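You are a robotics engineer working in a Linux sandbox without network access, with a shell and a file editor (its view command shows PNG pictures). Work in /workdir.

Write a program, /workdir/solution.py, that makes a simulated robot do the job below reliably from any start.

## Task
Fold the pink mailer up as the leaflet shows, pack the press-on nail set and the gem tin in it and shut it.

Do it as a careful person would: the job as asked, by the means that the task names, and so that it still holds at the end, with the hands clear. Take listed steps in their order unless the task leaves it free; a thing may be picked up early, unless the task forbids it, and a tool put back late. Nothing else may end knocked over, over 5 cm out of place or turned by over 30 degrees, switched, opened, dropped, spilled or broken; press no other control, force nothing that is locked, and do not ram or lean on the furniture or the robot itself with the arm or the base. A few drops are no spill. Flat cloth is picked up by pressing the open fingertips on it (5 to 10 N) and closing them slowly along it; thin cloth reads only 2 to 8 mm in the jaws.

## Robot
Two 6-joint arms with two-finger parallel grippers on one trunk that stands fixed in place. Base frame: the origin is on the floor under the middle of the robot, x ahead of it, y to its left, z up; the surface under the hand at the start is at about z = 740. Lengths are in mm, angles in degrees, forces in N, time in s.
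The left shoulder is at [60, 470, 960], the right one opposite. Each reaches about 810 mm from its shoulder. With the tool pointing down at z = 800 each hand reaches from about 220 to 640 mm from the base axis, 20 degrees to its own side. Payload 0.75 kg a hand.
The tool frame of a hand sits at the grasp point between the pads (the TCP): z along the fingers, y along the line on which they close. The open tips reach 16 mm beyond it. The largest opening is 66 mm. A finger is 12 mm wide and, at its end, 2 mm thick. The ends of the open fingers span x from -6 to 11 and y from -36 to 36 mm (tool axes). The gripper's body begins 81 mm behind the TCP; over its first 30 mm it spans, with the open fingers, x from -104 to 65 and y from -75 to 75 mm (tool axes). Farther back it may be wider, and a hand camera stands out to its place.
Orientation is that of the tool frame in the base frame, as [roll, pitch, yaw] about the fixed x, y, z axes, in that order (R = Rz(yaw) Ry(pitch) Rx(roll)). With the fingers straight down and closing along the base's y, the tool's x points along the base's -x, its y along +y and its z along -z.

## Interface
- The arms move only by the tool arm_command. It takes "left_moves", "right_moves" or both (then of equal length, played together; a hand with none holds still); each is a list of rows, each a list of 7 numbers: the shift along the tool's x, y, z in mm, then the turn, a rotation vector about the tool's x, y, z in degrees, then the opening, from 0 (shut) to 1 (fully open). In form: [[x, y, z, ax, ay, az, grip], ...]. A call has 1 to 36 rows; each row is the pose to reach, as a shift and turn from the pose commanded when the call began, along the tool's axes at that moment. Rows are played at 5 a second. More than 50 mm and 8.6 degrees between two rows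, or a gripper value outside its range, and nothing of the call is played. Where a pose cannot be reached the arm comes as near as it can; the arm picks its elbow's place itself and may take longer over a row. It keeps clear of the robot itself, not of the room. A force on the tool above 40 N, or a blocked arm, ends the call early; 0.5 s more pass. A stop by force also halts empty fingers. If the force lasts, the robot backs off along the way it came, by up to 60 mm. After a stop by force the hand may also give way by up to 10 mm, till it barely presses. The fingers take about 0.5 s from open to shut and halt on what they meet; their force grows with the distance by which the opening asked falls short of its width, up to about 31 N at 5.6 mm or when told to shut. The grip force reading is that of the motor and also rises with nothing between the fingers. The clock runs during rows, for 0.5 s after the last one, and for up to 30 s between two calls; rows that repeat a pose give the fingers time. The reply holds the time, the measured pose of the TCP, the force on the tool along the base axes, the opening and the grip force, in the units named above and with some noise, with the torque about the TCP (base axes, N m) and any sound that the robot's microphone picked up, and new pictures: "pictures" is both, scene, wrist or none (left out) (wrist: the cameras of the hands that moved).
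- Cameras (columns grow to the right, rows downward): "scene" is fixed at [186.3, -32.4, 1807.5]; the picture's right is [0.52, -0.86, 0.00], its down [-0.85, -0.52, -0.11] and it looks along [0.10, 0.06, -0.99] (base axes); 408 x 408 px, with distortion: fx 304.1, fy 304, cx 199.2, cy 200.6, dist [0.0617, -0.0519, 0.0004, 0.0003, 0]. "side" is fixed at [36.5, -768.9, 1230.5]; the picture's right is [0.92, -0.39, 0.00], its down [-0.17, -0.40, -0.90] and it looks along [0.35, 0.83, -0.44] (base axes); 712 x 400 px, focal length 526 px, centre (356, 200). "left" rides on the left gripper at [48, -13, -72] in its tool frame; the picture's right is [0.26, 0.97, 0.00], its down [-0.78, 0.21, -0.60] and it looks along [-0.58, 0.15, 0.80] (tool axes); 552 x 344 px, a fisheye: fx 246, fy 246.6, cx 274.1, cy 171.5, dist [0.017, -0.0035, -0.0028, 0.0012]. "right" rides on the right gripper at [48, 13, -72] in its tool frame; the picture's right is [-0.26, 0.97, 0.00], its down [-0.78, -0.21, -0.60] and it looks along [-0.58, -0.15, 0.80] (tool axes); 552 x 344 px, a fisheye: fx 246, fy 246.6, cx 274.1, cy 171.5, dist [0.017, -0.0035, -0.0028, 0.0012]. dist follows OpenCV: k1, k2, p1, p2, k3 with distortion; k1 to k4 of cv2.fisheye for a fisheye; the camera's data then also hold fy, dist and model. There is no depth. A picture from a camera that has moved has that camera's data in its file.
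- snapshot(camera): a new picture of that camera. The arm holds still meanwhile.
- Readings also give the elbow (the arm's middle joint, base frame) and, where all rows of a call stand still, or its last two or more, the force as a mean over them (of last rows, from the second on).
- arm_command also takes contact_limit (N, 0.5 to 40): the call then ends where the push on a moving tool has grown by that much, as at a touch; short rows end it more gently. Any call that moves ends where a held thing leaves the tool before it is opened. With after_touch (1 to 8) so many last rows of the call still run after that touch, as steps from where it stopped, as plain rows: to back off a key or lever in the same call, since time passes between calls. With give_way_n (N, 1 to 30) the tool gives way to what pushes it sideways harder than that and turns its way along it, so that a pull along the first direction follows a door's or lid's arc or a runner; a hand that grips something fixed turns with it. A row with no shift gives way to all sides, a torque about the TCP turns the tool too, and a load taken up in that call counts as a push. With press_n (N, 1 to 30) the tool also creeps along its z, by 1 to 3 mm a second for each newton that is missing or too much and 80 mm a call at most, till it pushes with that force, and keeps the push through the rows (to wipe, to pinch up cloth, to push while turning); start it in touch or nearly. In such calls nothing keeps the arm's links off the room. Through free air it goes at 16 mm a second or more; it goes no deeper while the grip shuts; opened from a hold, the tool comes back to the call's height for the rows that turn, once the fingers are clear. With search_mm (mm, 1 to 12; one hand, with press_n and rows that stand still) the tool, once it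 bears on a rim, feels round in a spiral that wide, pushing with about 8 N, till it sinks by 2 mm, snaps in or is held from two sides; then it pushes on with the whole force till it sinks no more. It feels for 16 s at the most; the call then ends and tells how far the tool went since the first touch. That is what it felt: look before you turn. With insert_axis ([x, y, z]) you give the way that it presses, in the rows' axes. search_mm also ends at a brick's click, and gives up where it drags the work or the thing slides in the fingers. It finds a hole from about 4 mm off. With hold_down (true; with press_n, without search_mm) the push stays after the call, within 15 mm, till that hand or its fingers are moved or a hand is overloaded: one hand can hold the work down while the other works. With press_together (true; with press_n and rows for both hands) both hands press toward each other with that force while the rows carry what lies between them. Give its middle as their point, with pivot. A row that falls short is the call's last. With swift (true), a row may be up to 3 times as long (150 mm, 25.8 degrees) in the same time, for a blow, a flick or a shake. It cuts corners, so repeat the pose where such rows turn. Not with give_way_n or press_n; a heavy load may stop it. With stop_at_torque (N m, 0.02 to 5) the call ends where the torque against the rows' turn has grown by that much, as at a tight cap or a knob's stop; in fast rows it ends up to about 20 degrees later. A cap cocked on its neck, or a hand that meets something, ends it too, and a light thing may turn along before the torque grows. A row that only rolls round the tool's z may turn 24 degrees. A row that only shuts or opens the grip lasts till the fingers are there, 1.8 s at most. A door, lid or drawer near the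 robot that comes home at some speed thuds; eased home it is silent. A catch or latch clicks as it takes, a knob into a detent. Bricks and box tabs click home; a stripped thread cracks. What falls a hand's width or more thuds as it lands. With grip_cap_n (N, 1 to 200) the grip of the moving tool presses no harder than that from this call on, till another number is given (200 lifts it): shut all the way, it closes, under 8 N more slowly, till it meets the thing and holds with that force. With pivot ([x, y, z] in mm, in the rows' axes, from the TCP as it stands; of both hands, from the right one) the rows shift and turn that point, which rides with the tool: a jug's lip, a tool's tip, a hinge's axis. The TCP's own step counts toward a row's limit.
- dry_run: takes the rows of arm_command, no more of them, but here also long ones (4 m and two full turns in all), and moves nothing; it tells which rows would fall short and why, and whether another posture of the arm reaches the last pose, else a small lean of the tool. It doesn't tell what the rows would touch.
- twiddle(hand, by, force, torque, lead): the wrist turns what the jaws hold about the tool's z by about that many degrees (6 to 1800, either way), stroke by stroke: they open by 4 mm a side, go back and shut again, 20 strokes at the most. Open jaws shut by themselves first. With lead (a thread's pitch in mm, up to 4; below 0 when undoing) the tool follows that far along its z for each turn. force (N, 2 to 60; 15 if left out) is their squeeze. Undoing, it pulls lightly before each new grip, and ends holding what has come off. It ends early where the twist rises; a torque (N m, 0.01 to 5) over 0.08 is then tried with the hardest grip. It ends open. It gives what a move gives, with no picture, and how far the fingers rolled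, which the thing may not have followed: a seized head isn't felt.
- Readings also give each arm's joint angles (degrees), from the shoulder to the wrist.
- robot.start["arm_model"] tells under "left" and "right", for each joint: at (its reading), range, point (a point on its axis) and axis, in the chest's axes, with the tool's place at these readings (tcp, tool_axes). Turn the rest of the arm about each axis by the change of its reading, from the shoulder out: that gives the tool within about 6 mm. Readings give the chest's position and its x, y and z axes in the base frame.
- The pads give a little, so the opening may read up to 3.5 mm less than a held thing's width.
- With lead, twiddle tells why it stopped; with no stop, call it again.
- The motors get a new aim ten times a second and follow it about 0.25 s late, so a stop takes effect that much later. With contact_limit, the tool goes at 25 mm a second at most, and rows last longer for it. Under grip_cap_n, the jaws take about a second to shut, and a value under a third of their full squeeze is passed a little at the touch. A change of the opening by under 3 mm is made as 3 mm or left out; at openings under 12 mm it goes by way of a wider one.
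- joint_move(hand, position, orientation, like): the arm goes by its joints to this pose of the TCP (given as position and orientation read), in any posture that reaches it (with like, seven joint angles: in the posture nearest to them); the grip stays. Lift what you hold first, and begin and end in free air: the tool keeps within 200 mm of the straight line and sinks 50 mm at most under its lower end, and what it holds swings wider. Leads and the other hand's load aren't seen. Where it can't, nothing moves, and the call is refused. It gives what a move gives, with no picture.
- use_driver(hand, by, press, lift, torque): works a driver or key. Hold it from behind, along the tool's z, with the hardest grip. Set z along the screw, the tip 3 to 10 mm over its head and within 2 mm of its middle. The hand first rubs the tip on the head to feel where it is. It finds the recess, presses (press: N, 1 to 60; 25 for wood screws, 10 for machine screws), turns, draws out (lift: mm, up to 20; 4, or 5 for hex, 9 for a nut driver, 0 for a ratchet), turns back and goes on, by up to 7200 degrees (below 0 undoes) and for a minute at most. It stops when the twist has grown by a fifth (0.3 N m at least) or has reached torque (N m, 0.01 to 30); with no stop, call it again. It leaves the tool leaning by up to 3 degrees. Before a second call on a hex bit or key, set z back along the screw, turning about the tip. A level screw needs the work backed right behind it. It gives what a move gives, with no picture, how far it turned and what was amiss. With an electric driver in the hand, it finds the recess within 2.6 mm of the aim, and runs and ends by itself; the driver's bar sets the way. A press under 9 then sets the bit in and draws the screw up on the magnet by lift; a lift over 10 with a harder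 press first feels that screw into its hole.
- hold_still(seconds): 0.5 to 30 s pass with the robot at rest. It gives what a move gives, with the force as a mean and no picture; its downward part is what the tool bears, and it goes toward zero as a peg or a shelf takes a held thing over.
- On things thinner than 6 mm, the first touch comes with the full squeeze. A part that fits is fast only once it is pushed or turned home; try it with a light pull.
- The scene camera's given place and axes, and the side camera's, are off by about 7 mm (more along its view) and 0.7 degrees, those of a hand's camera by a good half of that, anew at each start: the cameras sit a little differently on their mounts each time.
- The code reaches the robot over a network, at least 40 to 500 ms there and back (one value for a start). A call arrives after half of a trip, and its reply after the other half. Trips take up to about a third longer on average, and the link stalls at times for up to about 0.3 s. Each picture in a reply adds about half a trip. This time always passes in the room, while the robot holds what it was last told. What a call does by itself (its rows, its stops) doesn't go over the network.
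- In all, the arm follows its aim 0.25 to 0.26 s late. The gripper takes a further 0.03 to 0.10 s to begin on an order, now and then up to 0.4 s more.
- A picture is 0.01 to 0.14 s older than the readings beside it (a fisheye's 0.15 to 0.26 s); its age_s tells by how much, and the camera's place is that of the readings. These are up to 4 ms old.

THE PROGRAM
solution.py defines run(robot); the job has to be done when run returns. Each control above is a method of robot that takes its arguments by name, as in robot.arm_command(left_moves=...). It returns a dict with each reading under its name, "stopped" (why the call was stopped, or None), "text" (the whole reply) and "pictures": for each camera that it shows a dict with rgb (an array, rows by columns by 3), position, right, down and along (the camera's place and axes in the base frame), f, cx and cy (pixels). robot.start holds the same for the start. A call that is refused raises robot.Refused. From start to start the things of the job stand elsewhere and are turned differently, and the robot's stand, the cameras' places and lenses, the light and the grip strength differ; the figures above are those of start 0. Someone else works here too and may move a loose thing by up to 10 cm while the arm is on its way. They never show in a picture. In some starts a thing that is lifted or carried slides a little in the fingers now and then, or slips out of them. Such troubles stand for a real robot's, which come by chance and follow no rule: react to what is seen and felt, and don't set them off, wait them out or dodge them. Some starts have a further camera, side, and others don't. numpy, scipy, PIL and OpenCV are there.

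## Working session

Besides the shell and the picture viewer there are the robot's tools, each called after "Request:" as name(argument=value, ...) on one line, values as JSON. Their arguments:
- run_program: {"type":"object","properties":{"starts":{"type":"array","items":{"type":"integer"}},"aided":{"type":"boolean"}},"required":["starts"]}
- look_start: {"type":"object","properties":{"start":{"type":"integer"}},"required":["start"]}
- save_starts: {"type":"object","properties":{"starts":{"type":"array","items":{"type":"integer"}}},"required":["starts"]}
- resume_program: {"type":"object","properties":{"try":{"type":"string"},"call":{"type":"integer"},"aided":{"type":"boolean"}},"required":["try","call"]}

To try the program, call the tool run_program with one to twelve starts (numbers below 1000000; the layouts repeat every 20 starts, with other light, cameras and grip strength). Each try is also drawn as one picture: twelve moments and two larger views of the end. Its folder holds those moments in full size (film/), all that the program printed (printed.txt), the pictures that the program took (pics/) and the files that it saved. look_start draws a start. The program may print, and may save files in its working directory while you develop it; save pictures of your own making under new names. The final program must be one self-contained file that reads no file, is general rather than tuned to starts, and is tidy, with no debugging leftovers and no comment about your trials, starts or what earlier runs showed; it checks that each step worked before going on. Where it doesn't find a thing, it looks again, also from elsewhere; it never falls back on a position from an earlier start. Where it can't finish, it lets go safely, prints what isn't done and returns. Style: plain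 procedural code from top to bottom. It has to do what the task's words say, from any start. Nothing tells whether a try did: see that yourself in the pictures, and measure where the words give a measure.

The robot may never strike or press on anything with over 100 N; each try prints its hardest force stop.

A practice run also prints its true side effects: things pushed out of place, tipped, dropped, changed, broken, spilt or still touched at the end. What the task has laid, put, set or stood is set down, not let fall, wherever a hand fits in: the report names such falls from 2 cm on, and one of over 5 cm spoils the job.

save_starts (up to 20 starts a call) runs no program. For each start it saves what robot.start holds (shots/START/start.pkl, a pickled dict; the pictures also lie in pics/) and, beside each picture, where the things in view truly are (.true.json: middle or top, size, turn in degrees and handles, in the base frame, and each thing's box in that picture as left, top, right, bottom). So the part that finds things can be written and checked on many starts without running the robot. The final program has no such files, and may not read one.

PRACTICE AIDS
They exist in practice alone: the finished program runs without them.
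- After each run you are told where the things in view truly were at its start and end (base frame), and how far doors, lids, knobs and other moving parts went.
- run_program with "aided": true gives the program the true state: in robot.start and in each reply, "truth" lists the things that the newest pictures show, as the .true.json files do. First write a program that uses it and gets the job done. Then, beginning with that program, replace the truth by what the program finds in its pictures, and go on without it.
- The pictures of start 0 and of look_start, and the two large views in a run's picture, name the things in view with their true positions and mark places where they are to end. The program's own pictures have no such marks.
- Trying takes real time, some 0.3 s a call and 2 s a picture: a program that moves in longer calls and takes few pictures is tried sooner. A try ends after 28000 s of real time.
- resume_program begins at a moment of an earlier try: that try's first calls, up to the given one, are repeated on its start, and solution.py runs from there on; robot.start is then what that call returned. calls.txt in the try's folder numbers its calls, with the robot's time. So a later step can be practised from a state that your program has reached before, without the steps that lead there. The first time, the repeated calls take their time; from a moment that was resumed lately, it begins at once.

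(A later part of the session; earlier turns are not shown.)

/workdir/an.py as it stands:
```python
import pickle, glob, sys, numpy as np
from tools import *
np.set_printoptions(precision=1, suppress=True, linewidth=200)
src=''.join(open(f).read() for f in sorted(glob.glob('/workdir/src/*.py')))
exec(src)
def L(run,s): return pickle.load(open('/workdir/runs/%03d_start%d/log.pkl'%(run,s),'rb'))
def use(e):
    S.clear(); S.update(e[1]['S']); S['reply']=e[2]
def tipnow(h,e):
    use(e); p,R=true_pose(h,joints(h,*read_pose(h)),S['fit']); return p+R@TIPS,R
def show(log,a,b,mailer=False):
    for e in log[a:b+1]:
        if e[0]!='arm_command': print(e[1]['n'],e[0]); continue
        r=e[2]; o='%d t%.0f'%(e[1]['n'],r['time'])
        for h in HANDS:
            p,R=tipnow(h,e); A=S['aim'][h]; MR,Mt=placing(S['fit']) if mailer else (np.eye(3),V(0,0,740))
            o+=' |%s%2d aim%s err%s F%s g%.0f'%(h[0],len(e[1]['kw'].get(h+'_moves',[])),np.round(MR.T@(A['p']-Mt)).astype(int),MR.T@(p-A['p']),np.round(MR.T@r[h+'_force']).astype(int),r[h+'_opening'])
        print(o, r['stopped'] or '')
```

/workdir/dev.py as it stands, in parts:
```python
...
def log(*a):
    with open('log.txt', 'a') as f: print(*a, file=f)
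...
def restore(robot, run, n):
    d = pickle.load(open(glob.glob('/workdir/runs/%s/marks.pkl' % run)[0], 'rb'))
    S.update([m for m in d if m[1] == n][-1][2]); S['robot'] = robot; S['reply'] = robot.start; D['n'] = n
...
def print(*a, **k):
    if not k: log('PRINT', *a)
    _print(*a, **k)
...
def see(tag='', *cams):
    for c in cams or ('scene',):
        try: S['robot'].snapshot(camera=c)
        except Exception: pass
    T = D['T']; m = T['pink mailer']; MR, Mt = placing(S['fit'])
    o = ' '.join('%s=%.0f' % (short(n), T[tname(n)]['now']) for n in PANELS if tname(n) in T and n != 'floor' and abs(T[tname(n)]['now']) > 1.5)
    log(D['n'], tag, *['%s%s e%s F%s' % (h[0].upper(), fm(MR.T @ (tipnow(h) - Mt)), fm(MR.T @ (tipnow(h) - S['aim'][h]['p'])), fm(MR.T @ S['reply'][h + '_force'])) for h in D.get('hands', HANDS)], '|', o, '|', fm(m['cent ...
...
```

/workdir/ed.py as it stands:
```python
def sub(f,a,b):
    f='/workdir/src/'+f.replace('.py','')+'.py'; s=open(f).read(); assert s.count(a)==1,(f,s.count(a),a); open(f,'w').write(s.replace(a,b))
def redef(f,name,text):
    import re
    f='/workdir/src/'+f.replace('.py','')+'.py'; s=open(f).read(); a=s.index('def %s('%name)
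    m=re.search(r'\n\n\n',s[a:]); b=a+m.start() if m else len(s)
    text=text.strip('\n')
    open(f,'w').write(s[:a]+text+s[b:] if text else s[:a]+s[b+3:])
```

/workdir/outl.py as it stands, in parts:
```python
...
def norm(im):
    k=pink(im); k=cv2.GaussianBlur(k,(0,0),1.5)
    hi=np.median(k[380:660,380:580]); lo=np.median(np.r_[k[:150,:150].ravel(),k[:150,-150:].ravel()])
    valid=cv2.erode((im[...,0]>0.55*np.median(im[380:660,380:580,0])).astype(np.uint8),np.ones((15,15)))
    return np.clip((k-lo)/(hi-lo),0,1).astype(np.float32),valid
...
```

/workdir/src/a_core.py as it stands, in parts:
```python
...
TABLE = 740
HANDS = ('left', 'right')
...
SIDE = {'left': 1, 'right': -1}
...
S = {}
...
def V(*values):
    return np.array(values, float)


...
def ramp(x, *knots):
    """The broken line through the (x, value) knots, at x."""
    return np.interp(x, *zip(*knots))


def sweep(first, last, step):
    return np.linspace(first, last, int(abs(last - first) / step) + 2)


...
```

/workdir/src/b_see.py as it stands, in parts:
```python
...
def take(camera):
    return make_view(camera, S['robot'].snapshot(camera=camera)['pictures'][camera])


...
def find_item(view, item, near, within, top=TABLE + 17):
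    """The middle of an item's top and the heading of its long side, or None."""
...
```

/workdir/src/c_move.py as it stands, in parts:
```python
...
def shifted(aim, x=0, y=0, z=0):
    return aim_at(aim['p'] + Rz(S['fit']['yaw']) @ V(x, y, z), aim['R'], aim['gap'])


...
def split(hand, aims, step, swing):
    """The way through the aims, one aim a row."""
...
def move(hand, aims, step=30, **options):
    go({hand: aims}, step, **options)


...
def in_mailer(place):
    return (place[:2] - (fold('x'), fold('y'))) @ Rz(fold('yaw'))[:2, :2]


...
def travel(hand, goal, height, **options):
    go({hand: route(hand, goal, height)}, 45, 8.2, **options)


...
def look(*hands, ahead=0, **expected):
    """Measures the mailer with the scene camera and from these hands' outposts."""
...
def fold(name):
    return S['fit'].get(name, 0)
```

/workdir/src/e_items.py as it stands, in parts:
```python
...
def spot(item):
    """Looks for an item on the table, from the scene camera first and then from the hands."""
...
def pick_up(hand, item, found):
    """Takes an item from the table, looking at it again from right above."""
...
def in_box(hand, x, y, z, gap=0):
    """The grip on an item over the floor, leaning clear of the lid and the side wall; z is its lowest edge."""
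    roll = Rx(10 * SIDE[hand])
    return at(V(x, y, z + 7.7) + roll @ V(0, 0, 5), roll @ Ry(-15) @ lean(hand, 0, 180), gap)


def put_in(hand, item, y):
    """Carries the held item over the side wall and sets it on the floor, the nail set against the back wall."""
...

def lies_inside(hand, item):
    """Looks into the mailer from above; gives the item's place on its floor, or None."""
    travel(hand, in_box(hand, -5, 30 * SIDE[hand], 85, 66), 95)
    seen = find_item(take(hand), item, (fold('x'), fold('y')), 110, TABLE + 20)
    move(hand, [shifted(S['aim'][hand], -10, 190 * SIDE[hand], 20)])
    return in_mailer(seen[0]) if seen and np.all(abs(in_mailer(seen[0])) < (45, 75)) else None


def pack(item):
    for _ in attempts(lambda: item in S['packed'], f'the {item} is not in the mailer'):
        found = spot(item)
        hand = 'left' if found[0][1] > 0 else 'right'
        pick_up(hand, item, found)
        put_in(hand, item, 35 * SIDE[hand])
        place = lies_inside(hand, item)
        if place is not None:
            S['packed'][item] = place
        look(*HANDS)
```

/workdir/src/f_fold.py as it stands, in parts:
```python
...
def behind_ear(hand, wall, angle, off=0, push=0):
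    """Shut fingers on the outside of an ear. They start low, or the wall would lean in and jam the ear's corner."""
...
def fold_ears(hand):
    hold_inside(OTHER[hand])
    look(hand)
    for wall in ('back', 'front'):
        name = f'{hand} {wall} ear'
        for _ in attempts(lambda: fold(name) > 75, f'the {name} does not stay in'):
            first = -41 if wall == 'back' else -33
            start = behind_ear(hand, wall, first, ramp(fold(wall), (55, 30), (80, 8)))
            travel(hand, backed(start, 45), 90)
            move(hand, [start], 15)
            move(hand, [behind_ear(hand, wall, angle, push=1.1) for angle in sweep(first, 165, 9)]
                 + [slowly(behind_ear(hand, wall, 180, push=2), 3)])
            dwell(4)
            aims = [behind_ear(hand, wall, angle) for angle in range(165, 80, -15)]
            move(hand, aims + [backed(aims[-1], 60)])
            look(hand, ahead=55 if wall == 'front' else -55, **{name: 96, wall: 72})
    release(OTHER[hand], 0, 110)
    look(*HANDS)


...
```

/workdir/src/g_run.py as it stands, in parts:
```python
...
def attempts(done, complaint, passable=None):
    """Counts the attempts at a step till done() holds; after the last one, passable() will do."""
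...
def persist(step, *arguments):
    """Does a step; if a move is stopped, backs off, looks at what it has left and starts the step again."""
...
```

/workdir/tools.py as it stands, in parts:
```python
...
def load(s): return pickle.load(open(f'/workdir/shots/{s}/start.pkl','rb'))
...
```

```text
truly, parts that move: pink mailer left inner wall turns from 90 (shut) to 0 (open) degrees: -0 at the start, -0.6 to 110.8 on the way, 85.1 at the end; pink mailer left wall top turns from 90 (shut) to 0 (open) degrees: -0 at the start, -0.5 to 98.8 on the way, 94.2 at the end; pink mailer right front ear turns from 90 (shut) to 0 (open) degrees: -0 at the start, -72.2 to 169.4 on the way, 89.9 at the end; pink mailer left outer wall turns from 90 (shut) to 0 (open) degrees: -0 at the start, -0.1 to 90.7 on the way, 89.6 at the end; pink mailer left front ear turns from 90 (shut) to 0 (open) degrees: -0 at the start, -72.2 to 172 on the way, 90 at the end; pink mailer left back ear turns from 90 (shut) to 0 (open) degrees: 0 at the start, -68.4 to 172 on the way, 90 at the end; pink mailer front wall turns from 90 (shut) to 0 (open) degrees: 0 at the start, -0.1 to 160.9 on the way, 89.3 at the end; pink mailer right outer wall turns from 90 (shut) to 0 (open) degrees: -0 at the start, -0 to 90.7 on the way, 89.6 at the end
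The mailer is folded, packed and shut.

start 208: the program ran to its end; ended at 1323 s after 514 calls; force stops 0; side effects: none; picture: runs/113_start208/film.png
truly, at the start (base frame, mm): pink mailer middle [395.0, -107.0, 741.0], turned -124.0 degrees; press-on nail set middle [346.0, -364.0, 748.0], turned 51.0 degrees; pink mailer inside top [399.0, -109.0, 743.0], turned -124.0 degrees; gem tin middle [283.0, 250.0, 748.0], turned -82.0 degrees; pink mailer right back ear middle [401.0, -240.0, 741.0], turned to 0.0 degrees (shut 90.0, open 0.0); pink mailer right lid wing middle [473.0, -278.0, 741.0], turned to 0.0 degrees (shut 90.0, open 0.0); pink mailer left front ear middle [389.0, 27.0, 741.0], turned to -0.0 degrees (shut 90.0, open 0.0); pink mailer right inner wall middle [293.0, -258.0, 741.0], turned to -0.0 degrees (shut 90.0, open 0.0); pink mailer right wall top middle [311.0, -232.0, 741.0], turned to -0.0 degrees (shut 90.0, open 0.0); pink mailer right outer wall middle [329.0, -205.0, 741.0], turned to -0.0 degrees (shut 90.0, open 0.0); pink mailer front wall middle [328.0, -62.0, 741.0], turned to 0.0 degrees (shut 90.0, open 0.0); pink mailer left outer wall middle [461.0, -9.0, 741.0], turned to -0.0 degrees (shut 90.0, open 0.0); pink mailer left wall top middle [480.0, 18.0, 741.0], turned to -0.0 degrees (shut 90.0, open 0.0); pink mailer left inner wall middle [498.0, 45.0, 741.0], turned to -0.0 degrees (shut 90.0, open 0.0); pink mailer lid middle [528.0, -197.0, 741.0], turned to -0.0 degrees (shut 90.0, open 0.0); pink mailer back wall middle [462.0, -152.0, 741.0], turned to -0.0 degrees (shut 90.0, open 0.0)
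truly, at the end (base frame, mm): pink mailer middle [391.0, -1.0, 741.0], turned -88.0 degrees; press-on nail set middle [397.0, -37.0, 751.0], turned -176.0 degrees; pink mailer inside top [395.0, -1.0, 743.0], turned -88.0 degrees; gem tin middle [390.0, 33.0, 752.0], turned -125.0 degrees; purple towel middle [618.0, 464.0, 763.0], its own corners [[540.0, 528.0, 743.0], [612.0, 411.0, 742.0], [729.0, 407.0, 743.0], [584.0, 546.0, 751.0]], 25% lying open; pink mailer right wall top middle [394.0, -86.0, 800.0], turned to 94.1 degrees (shut 90.0, open 0.0); pink mailer left wall top middle [389.0, 84.0, 800.0], turned to 94.2 degrees (shut 90.0, open 0.0); pink mailer right outer wall middle [394.0, -90.0, 771.0], turned to 89.6 degrees (shut 90.0, open 0.0); pink mailer left outer wall middle [389.0, 87.0, 771.0], turned to 89.6 degrees (shut 90.0, open 0.0); pink mailer left back ear middle [417.0, 84.0, 769.0], turned to 90.0 degrees (shut 90.0, open 0.0); pink mailer right front ear middle [364.0, -87.0, 770.0], turned to 90.0 degrees (shut 90.0, open 0.0); pink mailer right back ear middle [422.0, -85.0, 769.0], turned to 90.0 degrees (shut 90.0, open 0.0); pink mailer right inner wall middle [394.0, -83.0, 771.0], turned to 85.2 degrees (shut 90.0, open 0.0); pink mailer left inner wall middle [389.0, 80.0, 771.0], turned to 85.1 degrees (shut 90.0, open 0.0); pink mailer left front ear middle [360.0, 83.0, 770.0], turned to 90.0 degrees (shut 90.0, open 0.0); pink mailer right lid wing middle [395.0, -78.0, 777.0], turned to 91.4 degrees (shut 90.0, open 0.0)
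truly, parts that move: pink mailer right back ear turns from 90 (shut) to 0 (open) degrees: 0 at the start, -61.2 to 172 on the way, 90 at the end; pink mailer right lid wing turns from 90 (shut) to 0 (open) degrees: 0 at the start, -0.6 to 155.4 on the way, 91.4 at the end; pink mailer left front ear turns from 90 (shut) to 0 (open) degrees: -0 at the start, -71.3 to 172 on the way, 90 at the end; pink mailer right inner wall turns from 90 (shut) to 0 (open) degrees: -0 at the start, -0 to 110.2 on the way, 85.2 at the end; pink mailer right wall top turns from 90 (shut) to 0 (open) degrees: -0 at the start, -0.1 to 99 on the way, 94.1 at the end; pink mailer right outer wall turns from 90 (shut) to 0 (open) degrees: -0 at the start, -0.1 to 90.7 on the way, 89.6 at the end; pink mailer front wall turns from 90 (shut) to 0 (open) degrees: 0 at the start, 0 to 160.6 on the way, 89.3 at the end; pink mailer left outer wall turns from 90 (shut) to 0 (open) degrees: -0 at the start, -0.1 to 90.7 on the way, 89.6 at the end
The mailer is folded, packed and shut.

start 212: the program ran to its end; ended at 1400 s after 523 calls; force stops 0; side effects: none; picture: runs/113_start212/film.png
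truly, at the start (base frame, mm): pink mailer middle [371.0, 172.0, 741.0], turned -110.0 degrees; press-on nail set middle [337.0, -208.0, 748.0], turned 53.0 degrees; pink mailer inside top [375.0, 171.0, 743.0], turned -110.0 degrees; gem tin middle [346.0, 419.0, 748.0], turned -129.0 degrees; pink mailer right inner wall middle [310.0, 0.0, 741.0], turned to -0.0 degrees (shut 90.0, open 0.0); pink mailer right wall top middle [320.0, 30.0, 741.0], turned to -0.0 degrees (shut 90.0, open 0.0); pink mailer right outer wall middle [331.0, 61.0, 741.0], turned to -0.0 degrees (shut 90.0, open 0.0); pink mailer right front ear middle [260.0, 98.0, 741.0], turned to -0.0 degrees (shut 90.0, open 0.0); pink mailer right back ear middle [410.0, 44.0, 741.0], turned to 0.0 degrees (shut 90.0, open 0.0); pink mailer left inner wall middle [433.0, 344.0, 741.0], turned to -0.0 degrees (shut 90.0, open 0.0); pink mailer left wall top middle [423.0, 314.0, 741.0], turned to -0.0 degrees (shut 90.0, open 0.0); pink mailer front wall middle [296.0, 199.0, 741.0], turned to 0.0 degrees (shut 90.0, open 0.0); pink mailer right lid wing middle [489.0, 25.0, 741.0], turned to 0.0 degrees (shut 90.0, open 0.0); pink mailer left outer wall middle [411.0, 283.0, 741.0], turned to -0.0 degrees (shut 90.0, open 0.0); pink mailer left front ear middle [333.0, 300.0, 741.0], turned to -0.0 degrees (shut 90.0, open 0.0); pink mailer back wall middle [448.0, 144.0, 741.0], turned to -0.0 degrees (shut 90.0, open 0.0)
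truly, at the end (base frame, mm): pink mailer middle [396.0, -10.0, 741.0], turned -89.0 degrees; press-on nail set middle [401.0, -40.0, 751.0], turned -179.0 degrees; pink mailer inside top [400.0, -9.0, 743.0], turned -89.0 degrees; gem tin middle [397.0, 30.0, 752.0], turned 173.0 degrees; pink mailer right wall top middle [397.0, -95.0, 800.0], turned to 94.2 degrees (shut 90.0, open 0.0); pink mailer right outer wall middle [397.0, -98.0, 771.0], turned to 89.6 degrees (shut 90.0, open 0.0); pink mailer right front ear middle [368.0, -95.0, 770.0], turned to 89.7 degrees (shut 90.0, open 0.0); pink mailer left wall top middle [394.0, 76.0, 800.0], turned to 93.9 degrees (shut 90.0, open 0.0); pink mailer right back ear middle [426.0, -94.0, 769.0], turned to 89.6 degrees (shut 90.0, open 0.0); pink mailer right inner wall middle [397.0, -91.0, 771.0], turned to 85.1 degrees (shut 90.0, open 0.0); pink mailer right lid wing middle [398.0, -86.0, 777.0], turned to 91.8 degrees (shut 90.0, open 0.0); pink mailer left outer wall middle [394.0, 79.0, 771.0], turned to 89.6 degrees (shut 90.0, open 0.0); pink mailer left back ear middle [423.0, 76.0, 769.0], turned to 89.7 degrees (shut 90.0, open 0.0); pink mailer left front ear middle [365.0, 75.0, 770.0], turned to 89.7 degrees (shut 90.0, open 0.0); pink mailer left inner wall middle [394.0, 72.0, 771.0], turned to 85.4 degrees (shut 90.0, open 0.0); pink mailer left lid wing middle [396.0, 68.0, 777.0], turned to 90.0 degrees (shut 90.0, open 0.0)
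truly, parts that move: pink mailer right inner wall turns from 90 (shut) to 0 (open) degrees: -0 at the start, -0 to 109 on the way, 85.1 at the end; pink mailer right wall top turns from 90 (shut) to 0 (open) degrees: -0 at the start, -0.1 to 98.8 on the way, 94.2 at the end; pink mailer right outer wall turns from 90 (shut) to 0 (open) degrees: -0 at the start, -0.1 to 90.6 on the way, 89.6 at the end; pink mailer right front ear turns from 90 (shut) to 0 (open) degrees: -0 at the start, -66.7 to 165.6 on the way, 89.7 at the end; pink mailer right back ear turns from 90 (shut) to 0 (open) degrees: 0 at the start, -69.2 to 172 on the way, 89.6 at the end; pink mailer left inner wall turns from 90 (shut) to 0 (open) degrees: -0 at the start, -1.6 to 109.9 on the way, 85.4 at the end; pink mailer left wall top turns from 90 (shut) to 0 (open) degrees: -0 at the start, -0.2 to 98.3 on the way, 93.9 at the end; pink mailer front wall turns from 90 (shut) to 0 (open) degrees: 0 at the start, 0 to 159.1 on the way, 89.3 at the end
The mailer is folded, packed and shut.

start 215: the program ran to its end; ended at 1421 s after 510 calls; force stops 0; side effects: none; picture: runs/113_start215/film.png
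truly, at the start (base frame, mm): pink mailer middle [355.0, -55.0, 741.0], turned -87.0 degrees; press-on nail set middle [301.0, -394.0, 748.0], turned -100.0 degrees; pink mailer inside top [359.0, -55.0, 743.0], turned -87.0 degrees; gem tin middle [324.0, 247.0, 748.0], turned -60.0 degrees; pink mailer left outer wall middle [349.0, 63.0, 741.0], turned to -0.0 degrees (shut 90.0, open 0.0); pink mailer left wall top middle [347.0, 96.0, 741.0], turned to -0.0 degrees (shut 90.0, open 0.0); pink mailer left inner wall middle [345.0, 128.0, 741.0], turned to -0.0 degrees (shut 90.0, open 0.0); pink mailer left front ear middle [270.0, 48.0, 741.0], turned to -0.0 degrees (shut 90.0, open 0.0); pink mailer left back ear middle [429.0, 56.0, 741.0], turned to 0.0 degrees (shut 90.0, open 0.0); pink mailer front wall middle [274.0, -59.0, 741.0], turned to 0.0 degrees (shut 90.0, open 0.0); pink mailer back wall middle [436.0, -51.0, 741.0], turned to -0.0 degrees (shut 90.0, open 0.0); pink mailer left lid wing middle [510.0, 52.0, 741.0], turned to 0.0 degrees (shut 90.0, open 0.0); pink mailer right inner wall middle [364.0, -237.0, 741.0], turned to -0.0 degrees (shut 90.0, open 0.0); pink mailer right wall top middle [362.0, -206.0, 741.0], turned to -0.0 degrees (shut 90.0, open 0.0); pink mailer lid middle [515.0, -47.0, 741.0], turned to -0.0 degrees (shut 90.0, open 0.0); pink mailer right outer wall middle [361.0, -173.0, 741.0], turned to -0.0 degrees (shut 90.0, open 0.0)
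truly, at the end (base frame, mm): pink mailer middle [395.0, -6.0, 741.0], turned -85.0 degrees; press-on nail set middle [396.0, -45.0, 751.0], turned 3.0 degrees; pink mailer inside top [399.0, -6.0, 743.0], turned -85.0 degrees; gem tin middle [393.0, 29.0, 752.0], turned -100.0 degrees; purple towel middle [618.0, 464.0, 763.0], its own corners [[540.0, 528.0, 743.0], [612.0, 411.0, 742.0], [729.0, 407.0, 743.0], [584.0, 546.0, 751.0]], 25% lying open; pink mailer right wall top middle [402.0, -91.0, 800.0], turned to 94.0 degrees (shut 90.0, open 0.0); pink mailer left wall top middle [387.0, 79.0, 800.0], turned to 94.1 degrees (shut 90.0, open 0.0); pink mailer right outer wall middle [402.0, -94.0, 771.0], turned to 89.6 degrees (shut 90.0, open 0.0); pink mailer right front ear middle [373.0, -93.0, 770.0], turned to 89.4 degrees (shut 90.0, open 0.0); pink mailer right inner wall middle [402.0, -87.0, 771.0], turned to 85.3 degrees (shut 90.0, open 0.0); pink mailer right lid wing middle [402.0, -82.0, 777.0], turned to 91.3 degrees (shut 90.0, open 0.0); pink mailer left outer wall middle [387.0, 82.0, 771.0], turned to 89.6 degrees (shut 90.0, open 0.0); pink mailer right back ear middle [430.0, -89.0, 769.0], turned to 89.5 degrees (shut 90.0, open 0.0); pink mailer left back ear middle [416.0, 81.0, 769.0], turned to 89.6 degrees (shut 90.0, open 0.0); pink mailer left inner wall middle [388.0, 75.0, 771.0], turned to 85.2 degrees (shut 90.0, open 0.0); pink mailer left front ear middle [358.0, 76.0, 770.0], turned to 89.7 degrees (shut 90.0, open 0.0)
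truly, parts that move: pink mailer left outer wall turns from 90 (shut) to 0 (open) degrees: -0 at the start, -0.1 to 90.7 on the way, 89.6 at the end; pink mailer left wall top turns from 90 (shut) to 0 (open) degrees: -0 at the start, -0 to 98.8 on the way, 94.1 at the end; pink mailer left inner wall turns from 90 (shut) to 0 (open) degrees: -0 at the start, -0.6 to 97.7 on the way, 85.2 at the end; pink mailer left front ear turns from 90 (shut) to 0 (open) degrees: -0 at the start, -69.2 to 169.8 on the way, 89.7 at the end; pink mailer left back ear turns from 90 (shut) to 0 (open) degrees: 0 at the start, -53.7 to 172 on the way, 89.6 at the end; pink mailer front wall turns from 90 (shut) to 0 (open) degrees: 0 at the start, 0 to 159.9 on the way, 89.3 at the end; pink mailer back wall turns from 90 (shut) to 0 (open) degrees: -0 at the start, -0 to 155.2 on the way, 91.2 at the end; pink mailer left lid wing turns from 90 (shut) to 0 (open) degrees: 0 at the start, -0.9 to 155.5 on the way, 91.6 at the end
The mailer is folded, packed and shut.

start 219: the program ran to its end; ended at 1324 s after 514 calls; force stops 0; side effects: none; picture: runs/113_start219/film.png
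truly, at the start (base frame, mm): pink mailer middle [415.0, 125.0, 741.0], turned -68.0 degrees; press-on nail set middle [301.0, -213.0, 748.0], turned -56.0 degrees; pink mailer inside top [419.0, 126.0, 743.0], turned -68.0 degrees; gem tin middle [285.0, 412.0, 748.0], turned -104.0 degrees; pink mailer right front ear middle [381.0, -5.0, 741.0], turned to -0.0 degrees (shut 90.0, open 0.0); pink mailer right wall top middle [471.0, -15.0, 741.0], turned to -0.0 degrees (shut 90.0, open 0.0); pink mailer right outer wall middle [459.0, 15.0, 741.0], turned to -0.0 degrees (shut 90.0, open 0.0); pink mailer right inner wall middle [483.0, -45.0, 741.0], turned to -0.0 degrees (shut 90.0, open 0.0); pink mailer left inner wall middle [347.0, 294.0, 741.0], turned to -0.0 degrees (shut 90.0, open 0.0); pink mailer front wall middle [340.0, 95.0, 741.0], turned to 0.0 degrees (shut 90.0, open 0.0); pink mailer left wall top middle [359.0, 265.0, 741.0], turned to -0.0 degrees (shut 90.0, open 0.0); pink mailer left back ear middle [449.0, 254.0, 741.0], turned to 0.0 degrees (shut 90.0, open 0.0); pink mailer left outer wall middle [371.0, 234.0, 741.0], turned to -0.0 degrees (shut 90.0, open 0.0); pink mailer left lid wing middle [528.0, 276.0, 741.0], turned to 0.0 degrees (shut 90.0, open 0.0); pink mailer right back ear middle [529.0, 55.0, 741.0], turned to 0.0 degrees (shut 90.0, open 0.0); pink mailer left front ear middle [301.0, 195.0, 741.0], turned to -0.0 degrees (shut 90.0, open 0.0)
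truly, at the end (base frame, mm): pink mailer middle [394.0, 4.0, 741.0], turned -89.0 degrees; press-on nail set middle [401.0, -29.0, 751.0], turned 1.0 degrees; pink mailer inside top [398.0, 4.0, 743.0], turned -89.0 degrees; gem tin middle [395.0, 42.0, 752.0], turned -177.0 degrees; pink mailer left wall top middle [393.0, 89.0, 800.0], turned to 94.2 degrees (shut 90.0, open 0.0); pink mailer right wall top middle [396.0, -81.0, 800.0], turned to 94.2 degrees (shut 90.0, open 0.0); pink mailer left outer wall middle [393.0, 92.0, 771.0], turned to 89.6 degrees (shut 90.0, open 0.0); pink mailer right outer wall middle [396.0, -85.0, 771.0], turned to 89.6 degrees (shut 90.0, open 0.0); pink mailer left back ear middle [421.0, 89.0, 769.0], turned to 89.9 degrees (shut 90.0, open 0.0); pink mailer right front ear middle [367.0, -82.0, 770.0], turned to 89.9 degrees (shut 90.0, open 0.0); pink mailer left front ear middle [363.0, 88.0, 770.0], turned to 89.9 degrees (shut 90.0, open 0.0); pink mailer left inner wall middle [393.0, 85.0, 771.0], turned to 85.0 degrees (shut 90.0, open 0.0); pink mailer right back ear middle [425.0, -80.0, 769.0], turned to 90.0 degrees (shut 90.0, open 0.0); pink mailer right inner wall middle [396.0, -77.0, 771.0], turned to 85.1 degrees (shut 90.0, open 0.0); pink mailer left lid wing middle [394.0, 80.0, 777.0], turned to 91.1 degrees (shut 90.0, open 0.0); purple towel middle [618.0, 614.0, 763.0], its own corners [[540.0, 678.0, 743.0], [612.0, 561.0, 742.0], [729.0, 557.0, 743.0], [584.0, 696.0, 751.0]], 25% lying open
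truly, parts that move: pink mailer right front ear turns from 90 (shut) to 0 (open) degrees: -0 at the start, -64.8 to 164.9 on the way, 89.9 at the end; pink mailer right wall top turns from 90 (shut) to 0 (open) degrees: -0 at the start, -0.1 to 98.9 on the way, 94.2 at the end; pink mailer right outer wall turns from 90 (shut) to 0 (open) degrees: -0 at the start, -0.1 to 90.6 on the way, 89.6 at the end; pink mailer right inner wall turns from 90 (shut) to 0 (open) degrees: -0 at the start, -0 to 109.9 on the way, 85.1 at the end; pink mailer left inner wall turns from 90 (shut) to 0 (open) degrees: -0 at the start, -0.9 to 111 on the way, 85 at the end; pink mailer front wall turns from 90 (shut) to 0 (open) degrees: 0 at the start, 0 to 158.5 on the way, 89.3 at the end; pink mailer left wall top turns from 90 (shut) to 0 (open) degrees: -0 at the start, -0.7 to 98.2 on the way, 94.2 at the end; pink mailer left back ear turns from 90 (shut) to 0 (open) degrees: 0 at the start, -68.3 to 172 on the way, 89.9 at the end
The mailer is folded, packed and shut.
```

```bash
cd /workdir && rm -rf src_bak_113; cp -r src src_bak_113; ./ov 113 | grep -v '^   ' | sed 's/113_start//; s/=> The mailer is folded, packed and shut./OK/' | cut -c1-260; grep -c "False" runs/113_*/log.txt | tr '\n' ' ' | sed 's/runs.113_start//g; s/.log.txt//g'; grep -h "SHORT\|heard: [^c]" runs/113_*/log.txt | cut -c1-120 | head; python - <<'E'
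from an import *
for d in sorted(glob.glob('runs/113_*')):
    l=pickle.load(open(d+'/log.pkl','rb')); M=pickle.load(open(d+'/marks.pkl','rb'))
    f=sorted(((round(float(np.linalg.norm(e[2][h+'_force']))),[t for t,n,_ in M if n<e[1]['n']][-1:]) for e in l for h in HANDS if h+'_force' in e[2]),reverse=True)
    seen={}
    for v,t in f: seen.setdefault(t[0] if t else '',v)
    T={}
    for e in l:
        for t in e[2].get('truth') or []: T[t['name']]=t
    print(d[-3:],list(seen.items())[:3],'lid %.1f tuck %.1f'%(T['pink mailer lid']['now'],T['pink mailer tuck flap']['now']))
E
```

```text
200 lay_o@0 creasl@96 rfronr@129 rbackl@162 drag@194 earsl@201 earsr@229 sidel@257 sider@331 packn@376 packg@399 tuckr@422 wingl@442 wingr@462 shutr@482 OK
201 lay_o@0 creasl@90 rfronr@139 rbackl@172 drag@204 earsl@211 earsr@247 sidel@282 sider@356 packn@401 packg@424 tuckr@447 wingl@466 wingr@486 shutr@514 OK
202 lay_o@0 creasl@91 rfronr@124 rbackl@157 drag@189 earsl@203 earsr@231 sidel@259 sider@333 packn@388 packg@411 tuckr@434 wingl@453 wingr@474 shutr@494 OK
203 lay_o@0 creasl@90 rfronr@123 rbackl@156 drag@188 earsl@195 earsr@223 sidel@251 sider@321 packn@366 packg@390 tuckr@413 wingl@432 wingr@452 shutr@472 OK
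204 lay_o@0 creasl@97 rfronr@130 rbackl@163 drag@195 earsl@202 earsr@230 sidel@258 sider@332 packn@377 packg@400 tuckr@439 wingl@459 wingr@479 shutr@499 OK
205 lay_o@0 creasl@98 rfronr@131 rbackl@164 drag@196 earsl@203 earsr@231 sidel@259 sider@329 packn@370 packg@393 tuckr@416 wingl@435 wingr@455 shutr@475 OK
206 lay_o@0 creasr@98 rfronl@131 rbackr@164 drag@203 earsl@210 earsr@238 sidel@266 sider@336 packn@391 packg@415 tuckr@438 wingl@458 wingr@484 shutr@504 OK
207 lay_o@0 creasl@105 rfronr@138 rbackl@171 drag@203 earsl@210 earsr@238 sidel@266 sider@336 packn@391 packg@419 tuckr@450 wingl@470 wingr@490 shutr@510 OK
208 lay_o@0 creasl@98 rfronr@131 rbackl@163 drag@195 earsl@202 earsr@230 sidel@258 sider@332 packn@373 packg@403 tuckr@432 wingl@451 wingr@471 shutr@491 OK
212 lay_o@0 creasl@102 rfronr@135 rbackl@168 drag@207 earsl@214 earsr@242 sidel@270 sider@340 packn@385 packg@412 tuckr@435 wingl@454 wingr@480 shutr@500 OK
215 lay_o@0 creasl@89 rfronr@122 rbackl@154 drag@193 earsl@200 earsr@228 sidel@256 sider@336 packn@381 packg@404 tuckr@427 wingl@446 wingr@467 shutr@487 OK
219 lay_o@0 creasl@99 rfronr@132 rbackl@165 drag@204 earsl@211 earsr@239 sidel@267 sider@337 packn@382 packg@409 tuckr@432 wingl@451 wingr@471 shutr@491 OK
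200:0 201:0 202:0 203:0 204:0 205:1 206:0 207:0 208:0 212:2 215:3 219:0 200 [('fold_side right', 33), ('fold_side left', 33), ('raise_front right', 28)] lid 91.5 tuck 88.1
201 [('fold_side right', 32), ('fold_side left', 32), ('start_creases left', 30)] lid 91.5 tuck 88.1
202 [('fold_side right', 30), ('fold_side left', 30), ('raise_front right', 28)] lid 91.5 tuck 88.1
203 [('fold_side right', 31), ('start_creases left', 30), ('raise_front right', 29)] lid 91.5 tuck 88.1
204 [('fold_side right', 34), ('raise_front right', 30), ('fold_side left', 30)] lid 91.5 tuck 88.1
205 [('fold_side left', 33), ('raise_front right', 31), ('start_creases left', 27)] lid 91.5 tuck 88.1
206 [('fold_side right', 36), ('start_creases right', 30), ('raise_front left', 29)] lid 91.5 tuck 88.1
207 [('fold_side right', 34), ('raise_front right', 28), ('start_creases left', 27)] lid 91.5 tuck 88.1
208 [('fold_side left', 35), ('raise_front right', 32), ('start_creases left', 28)] lid 91.5 tuck 88.1
212 [('fold_side right', 33), ('raise_front right', 29), ('fold_ears right', 29)] lid 91.5 tuck 88.1
215 [('fold_side right', 33), ('raise_front right', 31), ('fold_side left', 31)] lid 91.5 tuck 88.1
219 [('fold_side right', 35), ('fold_side left', 31), ('start_creases left', 29)] lid 91.5 tuck 88.1
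```

```bash
cd /workdir && f() { awk -v a=$2 -v b=$3 '$1>=a && $1<=b' runs/113_start$1/log.txt | cut -c1-150; echo; }; f 201 90 139; f 201 211 282 | sed -E 's/ d0.[0-9]+//' ; f 204 400 439; grep False runs/113_start21[25]/log.txt; f 201 486 514 | grep -o '^[0-9]* \|rwi=[0-9/]*' | tr '\n' ' '
```

```text
90 cal (390 13 9)e(1.0 3.2 0.1) s(-0.1 0.7 -0.2 2.8 -0.2 -5.9) l(0.1 -0.3 -0.2 1.6 -0.2 2.9 -0.0 -0.1 -0.1 0.6 0.8 0.0 -1.1 -0.1 0.2 1.8 0.6 -1.4) r(-
90 ## start_creases left t=247
95 see sr (390 12 9)e(1.5 3.2 0.1) d0.02
106 see sr (391 11 10)e(1.1 3.5 0.5) f=-0/1 b=16/16 d0.01
112 see sl (393 13 10)e(1.7 3.8 0.5) d0.00
122 see sr (397 8 7)e(1.8 3.4 0.1) f=8/10 b=17/17 d0.02
128 see sl (400 10 7)e(5.5 4.3 0.0) TILT8 f=1/8 b=29/17 d0.01
138 see sr (397 8 7)e(1.9 3.1 0.7) f=15/16 b=16/16 d0.01
139 ## raise_front right t=394

211 see slr (393 1 1)e(1.4 3.6 0.8) rfe=-38/-42
211 ## fold_ears left t=610
216 see sl (394 2 1)e(1.2 3.6 0.8) rfe=-38/-42
226 see sl (394 2 1)e(1.3 3.9 0.8) b=78/79 lbe=94/101 rfe=-37/-42
234 see sl (416 -10 -13)e(1.2 3.5 0.7) f=91/96 lfe=23/4 lbe=94/101 rfe=-35/-41
242 see sl (417 -11 -13)e(1.8 3.4 0.7) f=77/80 lfe=92/101 lbe=95/101 rfe=-35/-41
247 see slr (415 -6 -13)e(0.9 3.9 0.6) lfe=92/101 lbe=95/101 rfe=-35/-41
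247 ## fold_ears right t=735
254 see slr (397 0 -1)e(0.5 3.0 0.7) lfe=93/101 lbe=96/101 rfe=-37/-41
259 see sr (397 -1 -1)e(1.5 3.2 0.6) lfe=93/101 lbe=97/101 rfe=-38/-41
269 see sr (398 -1 -1)e(1.6 3.5 0.6) b=71/73 lfe=93/101 rbe=96/101
277 see sr (404 2 2)e(2.2 3.3 0.0) f=78/78 rfe=96/101 rbe=96/101
282 see slr (404 2 2)e(1.8 3.5 0.1) rfe=97/101
282 ## fold_side left t=851

400 see slr (409 1 0)e(1.0 0.1 0.3) lwt=90/95 liw=90/85 rwt=90/95 riw=90/84 d0.01
400 ## pack gem tin t=1047
406 see slr (392 -0 -0)e(1.8 -0.2 0.5) lwt=90/95 liw=90/85 rwt=90/95 riw=90/84 d0.01
408 item s gem  (337 297 748) e(3.5 3.3)
410 item l gem  (337 297 748) e(3.1 3.0)
416 item l gem  (370 242 749) None
418 item s gem  (370 242 749) e(3.6 3.8)
420 item l gem  (370 242 749) e(3.1 4.2)
428 see sr (392 -1 -1)e(1.6 -1.2 0.5) lwt=90/95 liw=90/85 rwt=90/95 riw=90/84 d0.01
430 item l gem  (395 33 832) e(2.9 2.4)
434 item l gem  (393 35 751) e(2.9 2.1)
439 see slr (392 0 -0)e(1.8 0.1 0.5) lwt=90/95 liw=90/85 rwt=90/95 riw=90/84 d0.01
439 ## fold_tuck right t=1118

runs/113_start212/log.txt:70 learn left False
runs/113_start212/log.txt:79 learn left False
runs/113_start215/log.txt:12 learn left False
runs/113_start215/log.txt:59 learn left False
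runs/113_start215/log.txt:85 learn right False
486  486  494  500  509  rwi=97/93 514  rwi=97/93 514  
```

```bash
cd /workdir && python - <<'E'
from an import *
l=L(113,201); show(l,226,230,True)
for e in l[226:234]:
    T={t['name'][12:]:t for t in e[2].get('truth') or []}
    print(e[1]['n'],[(k,T[k]['now']) for k in ('front wall','left front ear') if k in T], T[''][ 'centre'] if '' in T else '')
l=L(113,200); show(l,217,219,True)
E
for s in 200 202 203 204 205 206 207 208 212 215 219; do grep -A5 'fold_ears' runs/113_start$s/log.txt | grep ' see ' | head -9 | awk '{printf "%s %s %s|", $4,$5,$6}' | sed 's/e([^|]*//g'; echo; done
```

```text
226 snapshot
227 t676 |l27 aim[-102  132   45] err[0.9 0.  3. ] F[-3  4  4] g0 |r 0 aim[  9 -29   4] err[0.9 0.1 0.2] F[-1 -1 24] g0 
228 t677 |l 3 aim[-97 100  14] err[ 1.5 -1.8  3. ] F[-3  4  5] g0 |r 0 aim[  9 -29   4] err[ 4.4 -2.6  0.3] F[-2  0 25] g0 
229 t683 |l27 aim[-48  48  17] err[ 8.  15.9 -0.4] F[-10  22  10] g0 |r 0 aim[  9 -29   4] err[ 14.7 -12.6   1. ] F[ 0 -7 28] g0 
230 hold_still
226 [('front wall', 80.4), ('left front ear', -40.8)] [382.0, 370.0, 748.0]
227 [('front wall', 80.4), ('left front ear', -40.8)] [382.0, 370.0, 748.0]
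228 [('front wall', 82.6), ('left front ear', -41.6)] [382.0, 370.0, 748.0]
229 [('front wall', 98.6), ('left front ear', 32.9)] [382.0, 370.0, 748.0]
230 [('front wall', 99.2), ('left front ear', 31.8)] [382.0, 370.0, 748.0]
231 [('front wall', 96.1), ('left front ear', 4.5)] [382.0, 370.0, 748.0]
232 [('front wall', 96.1), ('left front ear', 4.5)] [382.0, 370.0, 748.0]
233 [('front wall', 96.1), ('left front ear', 4.5)] [382.0, 370.0, 748.0]
217 t578 |l27 aim[-102  132   45] err[ 1.5 -0.8 -0.6] F[-3  3  5] g0 |r 0 aim[ 10 -28   4] err[-1.2 -1.9 -2.6] F[ 0  0 20] g0 
218 t579 |l 3 aim[-97 100  14] err[ 0.9 -0.1 -0.2] F[-4  5  6] g0 |r 0 aim[ 10 -28   4] err[-1.  -2.2 -2.6] F[ 1  0 20] g0 
219 t585 |l27 aim[-47  48  17] err[ 5.   3.7 -0.9] F[-3  7  4] g0 |r 0 aim[ 10 -28   4] err[-1.  -2.3 -2.6] F[ 0  0 22] g0 
(393 -1 0)|(393 -1 -0)|(394 -2 -0)|(394 -0 -0)|(395 -1 -0)|(395 -1 -0)|(396 0 1)|(397 -1 1)|
(391 1 1)|(390 1 1)|(391 0 0)|(391 1 0)|(392 1 0)|(392 1 0)|(393 3 1)|(393 1 1)|
(394 0 0)|(394 0 0)|(395 -0 -0)|(396 2 -0)|(398 0 -0)|(398 0 -0)|(399 0 0)|(400 -0 0)|
(393 -0 1)|(393 -0 1)|(394 -0 1)|(395 1 1)|(396 0 1)|(396 0 1)|(398 2 2)|(398 1 2)|
(394 -0 1)|(394 -0 1)|(394 -1 0)|(394 0 1)|(395 -0 1)|(395 0 1)|(400 2 3)|(400 1 3)|
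(392 -0 -0)|(392 -1 -0)|(393 -1 -1)|(393 1 -1)|(396 -2 -1)|(396 -2 -1)|(397 -1 0)|(397 -1 -0)|
(393 -1 -0)|(394 -2 -0)|(395 -2 -1)|(395 -1 -0)|(397 -3 -1)|(398 -3 -1)|(399 -2 0)|(399 -2 0)|
(394 1 1)|(394 2 1)|(394 1 1)|(395 2 1)|(395 1 1)|(395 2 1)|(396 2 2)|(397 1 2)|
(393 -2 0)|(392 -2 0)|(393 -3 0)|(393 -2 0)|(395 -4 0)|(395 -4 0)|(396 -4 1)|(396 -3 1)|
(391 3 0)|(391 3 1)|(391 2 -0)|(392 2 -0)|(392 2 -0)|(392 2 -0)|(393 3 1)|(393 2 1)|
(391 -0 -0)|(392 -0 -0)|(392 -1 -0)|(392 0 -0)|(395 -2 -0)|(395 -1 -0)|(395 -1 0)|(395 -1 0)|
```

```bash
cd /workdir && python - <<'E'
from ed import *
sub('f_fold',"""            first = -41 if wall == 'back' else -33
            start = behind_ear(hand, wall, first, ramp(fold(wall), (55, 30), (80, 8)))""","""            start = behind_ear(hand, wall, -42, ramp(fold(wall), (55, 30), (80, 8)))""")
sub('f_fold',"for angle in sweep(first, 165, 9)]","for angle in sweep(-42, 165, 9)]")
E
python - <<'E'
import glob,re,pickle,numpy as np
n=0
for d in sorted(glob.glob('runs/*_start*')):
    r=int(d[5:8])
    if r<85: continue
    try: t=open(d+'/log.txt').read()
    except: continue
    stage=''; 
    n+=t.count('## pack')
    for l in t.split('\n'):
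        if '##' in l: stage=l.split('## ')[1].split(' t=')[0]
        if 'STOP' in l and (stage.startswith('pack') or stage.startswith('lay_out')) or 'heard' in l and 'click' not in l: print(d[5:],stage,l[:130])
print(n,'packs')
E
```

```text
085_start13 lay_out  38 STOP stopped in row 7 (right hand): the held thing left the tool; the commanded pose is now the measured one
085_start7 pack nail set 376 STOP stopped in row 16 (right hand): the held thing left the tool; the commanded pose is now the measured one
093_start0 pack nail set 391 STOP stopped in row 1 (right hand): the held thing left the tool; the commanded pose is now the measured one
093_start9 pack gem tin 402 STOP stopped in row 9 (left hand): the held thing left the tool; the commanded pose is now the measured one
098_start17 lay_out  33 STOP stopped in row 6 (right hand): the held thing left the tool; the commanded pose is now the measured one
105_start16 pack nail set 396 STOP stopped in row 1 (right hand): the held thing left the tool; the commanded pose is now the measured one
109_start23 pack nail set 368 STOP stopped in row 1 (right hand): the held thing left the tool; the commanded pose is now the measured one
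109_start29 pack nail set 406 STOP stopped in row 2 (right hand): the held thing left the tool; the commanded pose is now the measured one
107 packs
```

```bash
cd /workdir && python - <<'E'
from an import *
for run,s,n,item in ((85,13,38,'nail'),(85,7,376,'nail'),(93,0,391,'nail'),(93,9,402,'gem tin'),(98,17,33,'nail'),(105,16,396,'nail'),(109,23,368,'nail'),(109,29,406,'nail')):
    l=L(run,s); l=[e for e in l if n-3<=e[1]['n']<=n+6]; h='left' if 'gem' in item else 'right'
    o=[]
    for e in l:
        t=[t for t in e[2].get('truth') or [] if item in t['name'] and 'goal' not in t['name']]
        if e[1]['n'] in(n-2,n-1,n,n+6) and h+'_position' in e[2]: o.append('%d t%.1f tcp%s item%s'%(e[1]['n'],e[2]['time'],np.round(e[2][h+'_position']).astype(int),t and np.round(t[0]['centre']).astype(int)))
    print(run,s,' | '.join(o))
E
```

```text
85 13 36 t77.8 tcp[ 289 -238  767] item[ 286 -244  748] | 37 t80.4 tcp[ 289 -239  767] item[ 284 -243  748] | 38 t82.8 tcp[ 310 -303  779] item[ 290 -263  748] | 44 t94.0 tcp[ 294 -262  765] item[ 290 -263  748]
85 7 374 t976.7 tcp[ 338 -330  761] item[ 337 -330  749] | 375 t977.7 tcp[ 337 -330  782] item[ 335 -330  770] | 376 t982.0 tcp[ 357 -295  784] item[ 354 -302  748] | 382 t995.6 tcp[ 400 -244  892] item[ 354 -302  748]
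93 0 389 t1070.6 tcp[ 309 -330  763] item[ 307 -335  749] | 390 t1071.6 tcp[ 308 -331  783] item[ 305 -336  748] | 391 t1073.2 tcp[ 309 -330  785] item[ 305 -336  748] | 397 t1087.0 tcp[ 398 -242  886] item[ 305 -336  748]
93 9 400 t1103.7 tcp[304 387 760] item[310 399 749] | 401 t1104.8 tcp[303 389 782] item[309 400 770] | 402 t1107.9 tcp[340 317 784] item[336 347 749] | 408 t1121.7 tcp[397 242 894] item[336 347 749]
98 17 31 t71.9 tcp[ 322 -174  770] item[ 319 -176  748] | 32 t74.5 tcp[ 321 -174  769] item[ 316 -174  749] | 33 t76.7 tcp[ 321 -235  781] item[ 316 -199  748] | 39 t86.5 tcp[ 342 -395  922] item[ 316 -199  748]
105 16 394 t1083.8 tcp[ 323 -331  761] item[ 317 -332  749] | 395 t1084.9 tcp[ 324 -331  781] item[ 318 -333  749] | 396 t1086.1 tcp[ 324 -331  782] item[ 318 -333  748] | 402 t1101.2 tcp[ 405 -236  896] item[ 318 -333  748]
109 23 366 t986.1 tcp[ 318 -329  759] item[ 314 -332  749] | 367 t987.1 tcp[ 319 -330  780] item[ 314 -332  748] | 368 t988.1 tcp[ 319 -330  781] item[ 314 -332  748] | 374 t1002.7 tcp[ 396 -236  891] item[ 314 -332  748]
109 29 404 t1189.8 tcp[ 323 -335  770] item[ 321 -336  748] | 405 t1193.4 tcp[ 324 -337  765] item[ 320 -337  749] | 406 t1195.9 tcp[ 322 -337  787] item[ 321 -337  748] | 412 t1209.8 tcp[ 404 -239  892] item[ 321 -337  748]
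```

```bash
cd /workdir && python - <<'E'
from ed import *
redef('e_items','lies_inside','''
def within_walls(place):
    return np.all(abs(in_mailer(place)) < (45, 75))


def lies_inside(hand, item):
    """Looks into the mailer from above; gives the item's place on its floor, or None."""
    travel(hand, in_box(hand, -5, 30 * SIDE[hand], 85, 66), 95)
    seen = find_item(take(hand), item, (fold('x'), fold('y')), 110, TABLE + 20)
    move(hand, [shifted(S['aim'][hand], -10, 190 * SIDE[hand], 20)])
    return in_mailer(seen[0]) if seen and within_walls(seen[0]) else None
''')
redef('e_items','pack','''
def pack(item):
    """Puts an item in the free half of the mailer."""
    for _ in attempts(lambda: item in S['packed'], f'the {item} is not in the mailer'):
        found = spot(item)
        hand = 'left' if found[0][1] > 0 else 'right'
        if not within_walls(found[0]):
            taken = np.sign(sum(place[1] for place in S['packed'].values()))
            pick_up(hand, item, found)
            put_in(hand, item, 35 * (-taken or SIDE[hand]))
        place = lies_inside(hand, item)
        if place is not None:
            S['packed'][item] = place
        look(*HANDS)
''')
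E
tail -c 200 src/e_items.py | cat -A | tail -4; cat > x2.py <<'E'
# test: nail set is put in the far half by the right hand, program then "forgets" it, must find it inside; tin goes in the other half
def main(robot):
    restore(robot,'113_start200',376)
    S['packed']['dummy']=V(0,-35)
    persist(pack,'nail set'); log('packed',S['packed'])
    S['packed']={}
    persist(pack,'nail set'); log('packed',S['packed'])
    persist(pack,'gem tin'); log('packed',S['packed'])
    see('end')
E
./mk x2.py
```

```text
            S['packed'][item] = place$
        look(*HANDS)$
$
$
```

Request:
resume_program(try="113_start200", call=376, aided=true)

```text
start 200: the program ran to its end; ended at 1129 s after 95 calls; force stops 0; side effects: none; picture: runs/114_start200/film.png
truly, at the start (base frame, mm): pink mailer middle [415.0, 143.0, 741.0], turned -91.0 degrees; press-on nail set middle [307.0, -295.0, 748.0], turned -49.0 degrees; pink mailer inside top [419.0, 143.0, 743.0], turned -91.0 degrees; gem tin middle [323.0, 345.0, 748.0], turned -101.0 degrees; pink mailer left outer wall middle [416.0, 261.0, 741.0], turned to -0.0 degrees (shut 90.0, open 0.0); pink mailer left wall top middle [417.0, 294.0, 741.0], turned to -0.0 degrees (shut 90.0, open 0.0); pink mailer left inner wall middle [417.0, 326.0, 741.0], turned to -0.0 degrees (shut 90.0, open 0.0); pink mailer left front ear middle [337.0, 251.0, 741.0], turned to -0.0 degrees (shut 90.0, open 0.0); pink mailer left back ear middle [496.0, 249.0, 741.0], turned to 0.0 degrees (shut 90.0, open 0.0); pink mailer right front ear middle [333.0, 37.0, 741.0], turned to -0.0 degrees (shut 90.0, open 0.0); pink mailer front wall middle [334.0, 144.0, 741.0], turned to 0.0 degrees (shut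 90.0, open 0.0); pink mailer right inner wall middle [412.0, -40.0, 741.0], turned to -0.0 degrees (shut 90.0, open 0.0); pink mailer right wall top middle [412.0, -8.0, 741.0], turned to -0.0 degrees (shut 90.0, open 0.0); pink mailer back wall middle [496.0, 142.0, 741.0], turned to -0.0 degrees (shut 90.0, open 0.0); pink mailer right outer wall middle [413.0, 25.0, 741.0], turned to -0.0 degrees (shut 90.0, open 0.0); pink mailer left lid wing middle [577.0, 239.0, 741.0], turned to 0.0 degrees (shut 90.0, open 0.0)
truly, at the end (base frame, mm): pink mailer middle [392.0, -6.0, 741.0], turned -87.0 degrees; press-on nail set middle [396.0, 12.0, 751.0], turned 2.0 degrees; pink mailer inside top [396.0, -5.0, 743.0], turned -87.0 degrees; gem tin middle [397.0, -30.0, 761.0], turned -149.0 degrees; pink mailer left lid wing middle [440.0, 95.0, 851.0], turned to 0.7 degrees (shut 90.0, open 0.0); pink mailer right lid wing middle [450.0, -101.0, 851.0], turned to -1.1 degrees (shut 90.0, open 0.0); pink mailer right wall top middle [397.0, -91.0, 800.0], turned to 94.1 degrees (shut 90.0, open 0.0); pink mailer left wall top middle [388.0, 80.0, 800.0], turned to 94.2 degrees (shut 90.0, open 0.0); pink mailer right outer wall middle [397.0, -94.0, 771.0], turned to 89.5 degrees (shut 90.0, open 0.0); pink mailer right front ear middle [367.0, -92.0, 770.0], turned to 89.4 degrees (shut 90.0, open 0.0); pink mailer right inner wall middle [396.0, -87.0, 771.0], turned to 85.2 degrees (shut 90.0, open 0.0); pink mailer left outer wall middle [388.0, 83.0, 771.0], turned to 89.6 degrees (shut 90.0, open 0.0); pink mailer right back ear middle [426.0, -89.0, 770.0], turned to 89.4 degrees (shut 90.0, open 0.0); pink mailer left back ear middle [418.0, 81.0, 770.0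], turned to 89.9 degrees (shut 90.0, open 0.0); pink mailer left inner wall middle [389.0, 76.0, 771.0], turned to 85.1 degrees (shut 90.0, open 0.0); pink mailer left front ear middle [359.0, 78.0, 770.0], turned to 89.9 degrees (shut 90.0, open 0.0)
truly, parts that move: pink mailer left outer wall turns from 90 (shut) to 0 (open) degrees: -0 at the start, -0.1 to 90.7 on the way, 89.6 at the end; pink mailer left wall top turns from 90 (shut) to 0 (open) degrees: -0 at the start, -0 to 98.9 on the way, 94.2 at the end; pink mailer left inner wall turns from 90 (shut) to 0 (open) degrees: -0 at the start, -1.6 to 109.5 on the way, 85.1 at the end; pink mailer left front ear turns from 90 (shut) to 0 (open) degrees: -0 at the start, -70.8 to 172 on the way, 89.9 at the end; pink mailer left back ear turns from 90 (shut) to 0 (open) degrees: 0 at the start, -65.8 to 172 on the way, 89.9 at the end; pink mailer right front ear turns from 90 (shut) to 0 (open) degrees: -0 at the start, -70.8 to 170.3 on the way, 89.4 at the end; pink mailer front wall turns from 90 (shut) to 0 (open) degrees: 0 at the start, 0 to 160.4 on the way, 89.4 at the end; pink mailer right inner wall turns from 90 (shut) to 0 (open) degrees: -0 at the start, -0 to 109.2 on the way, 85.2 at the end
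```

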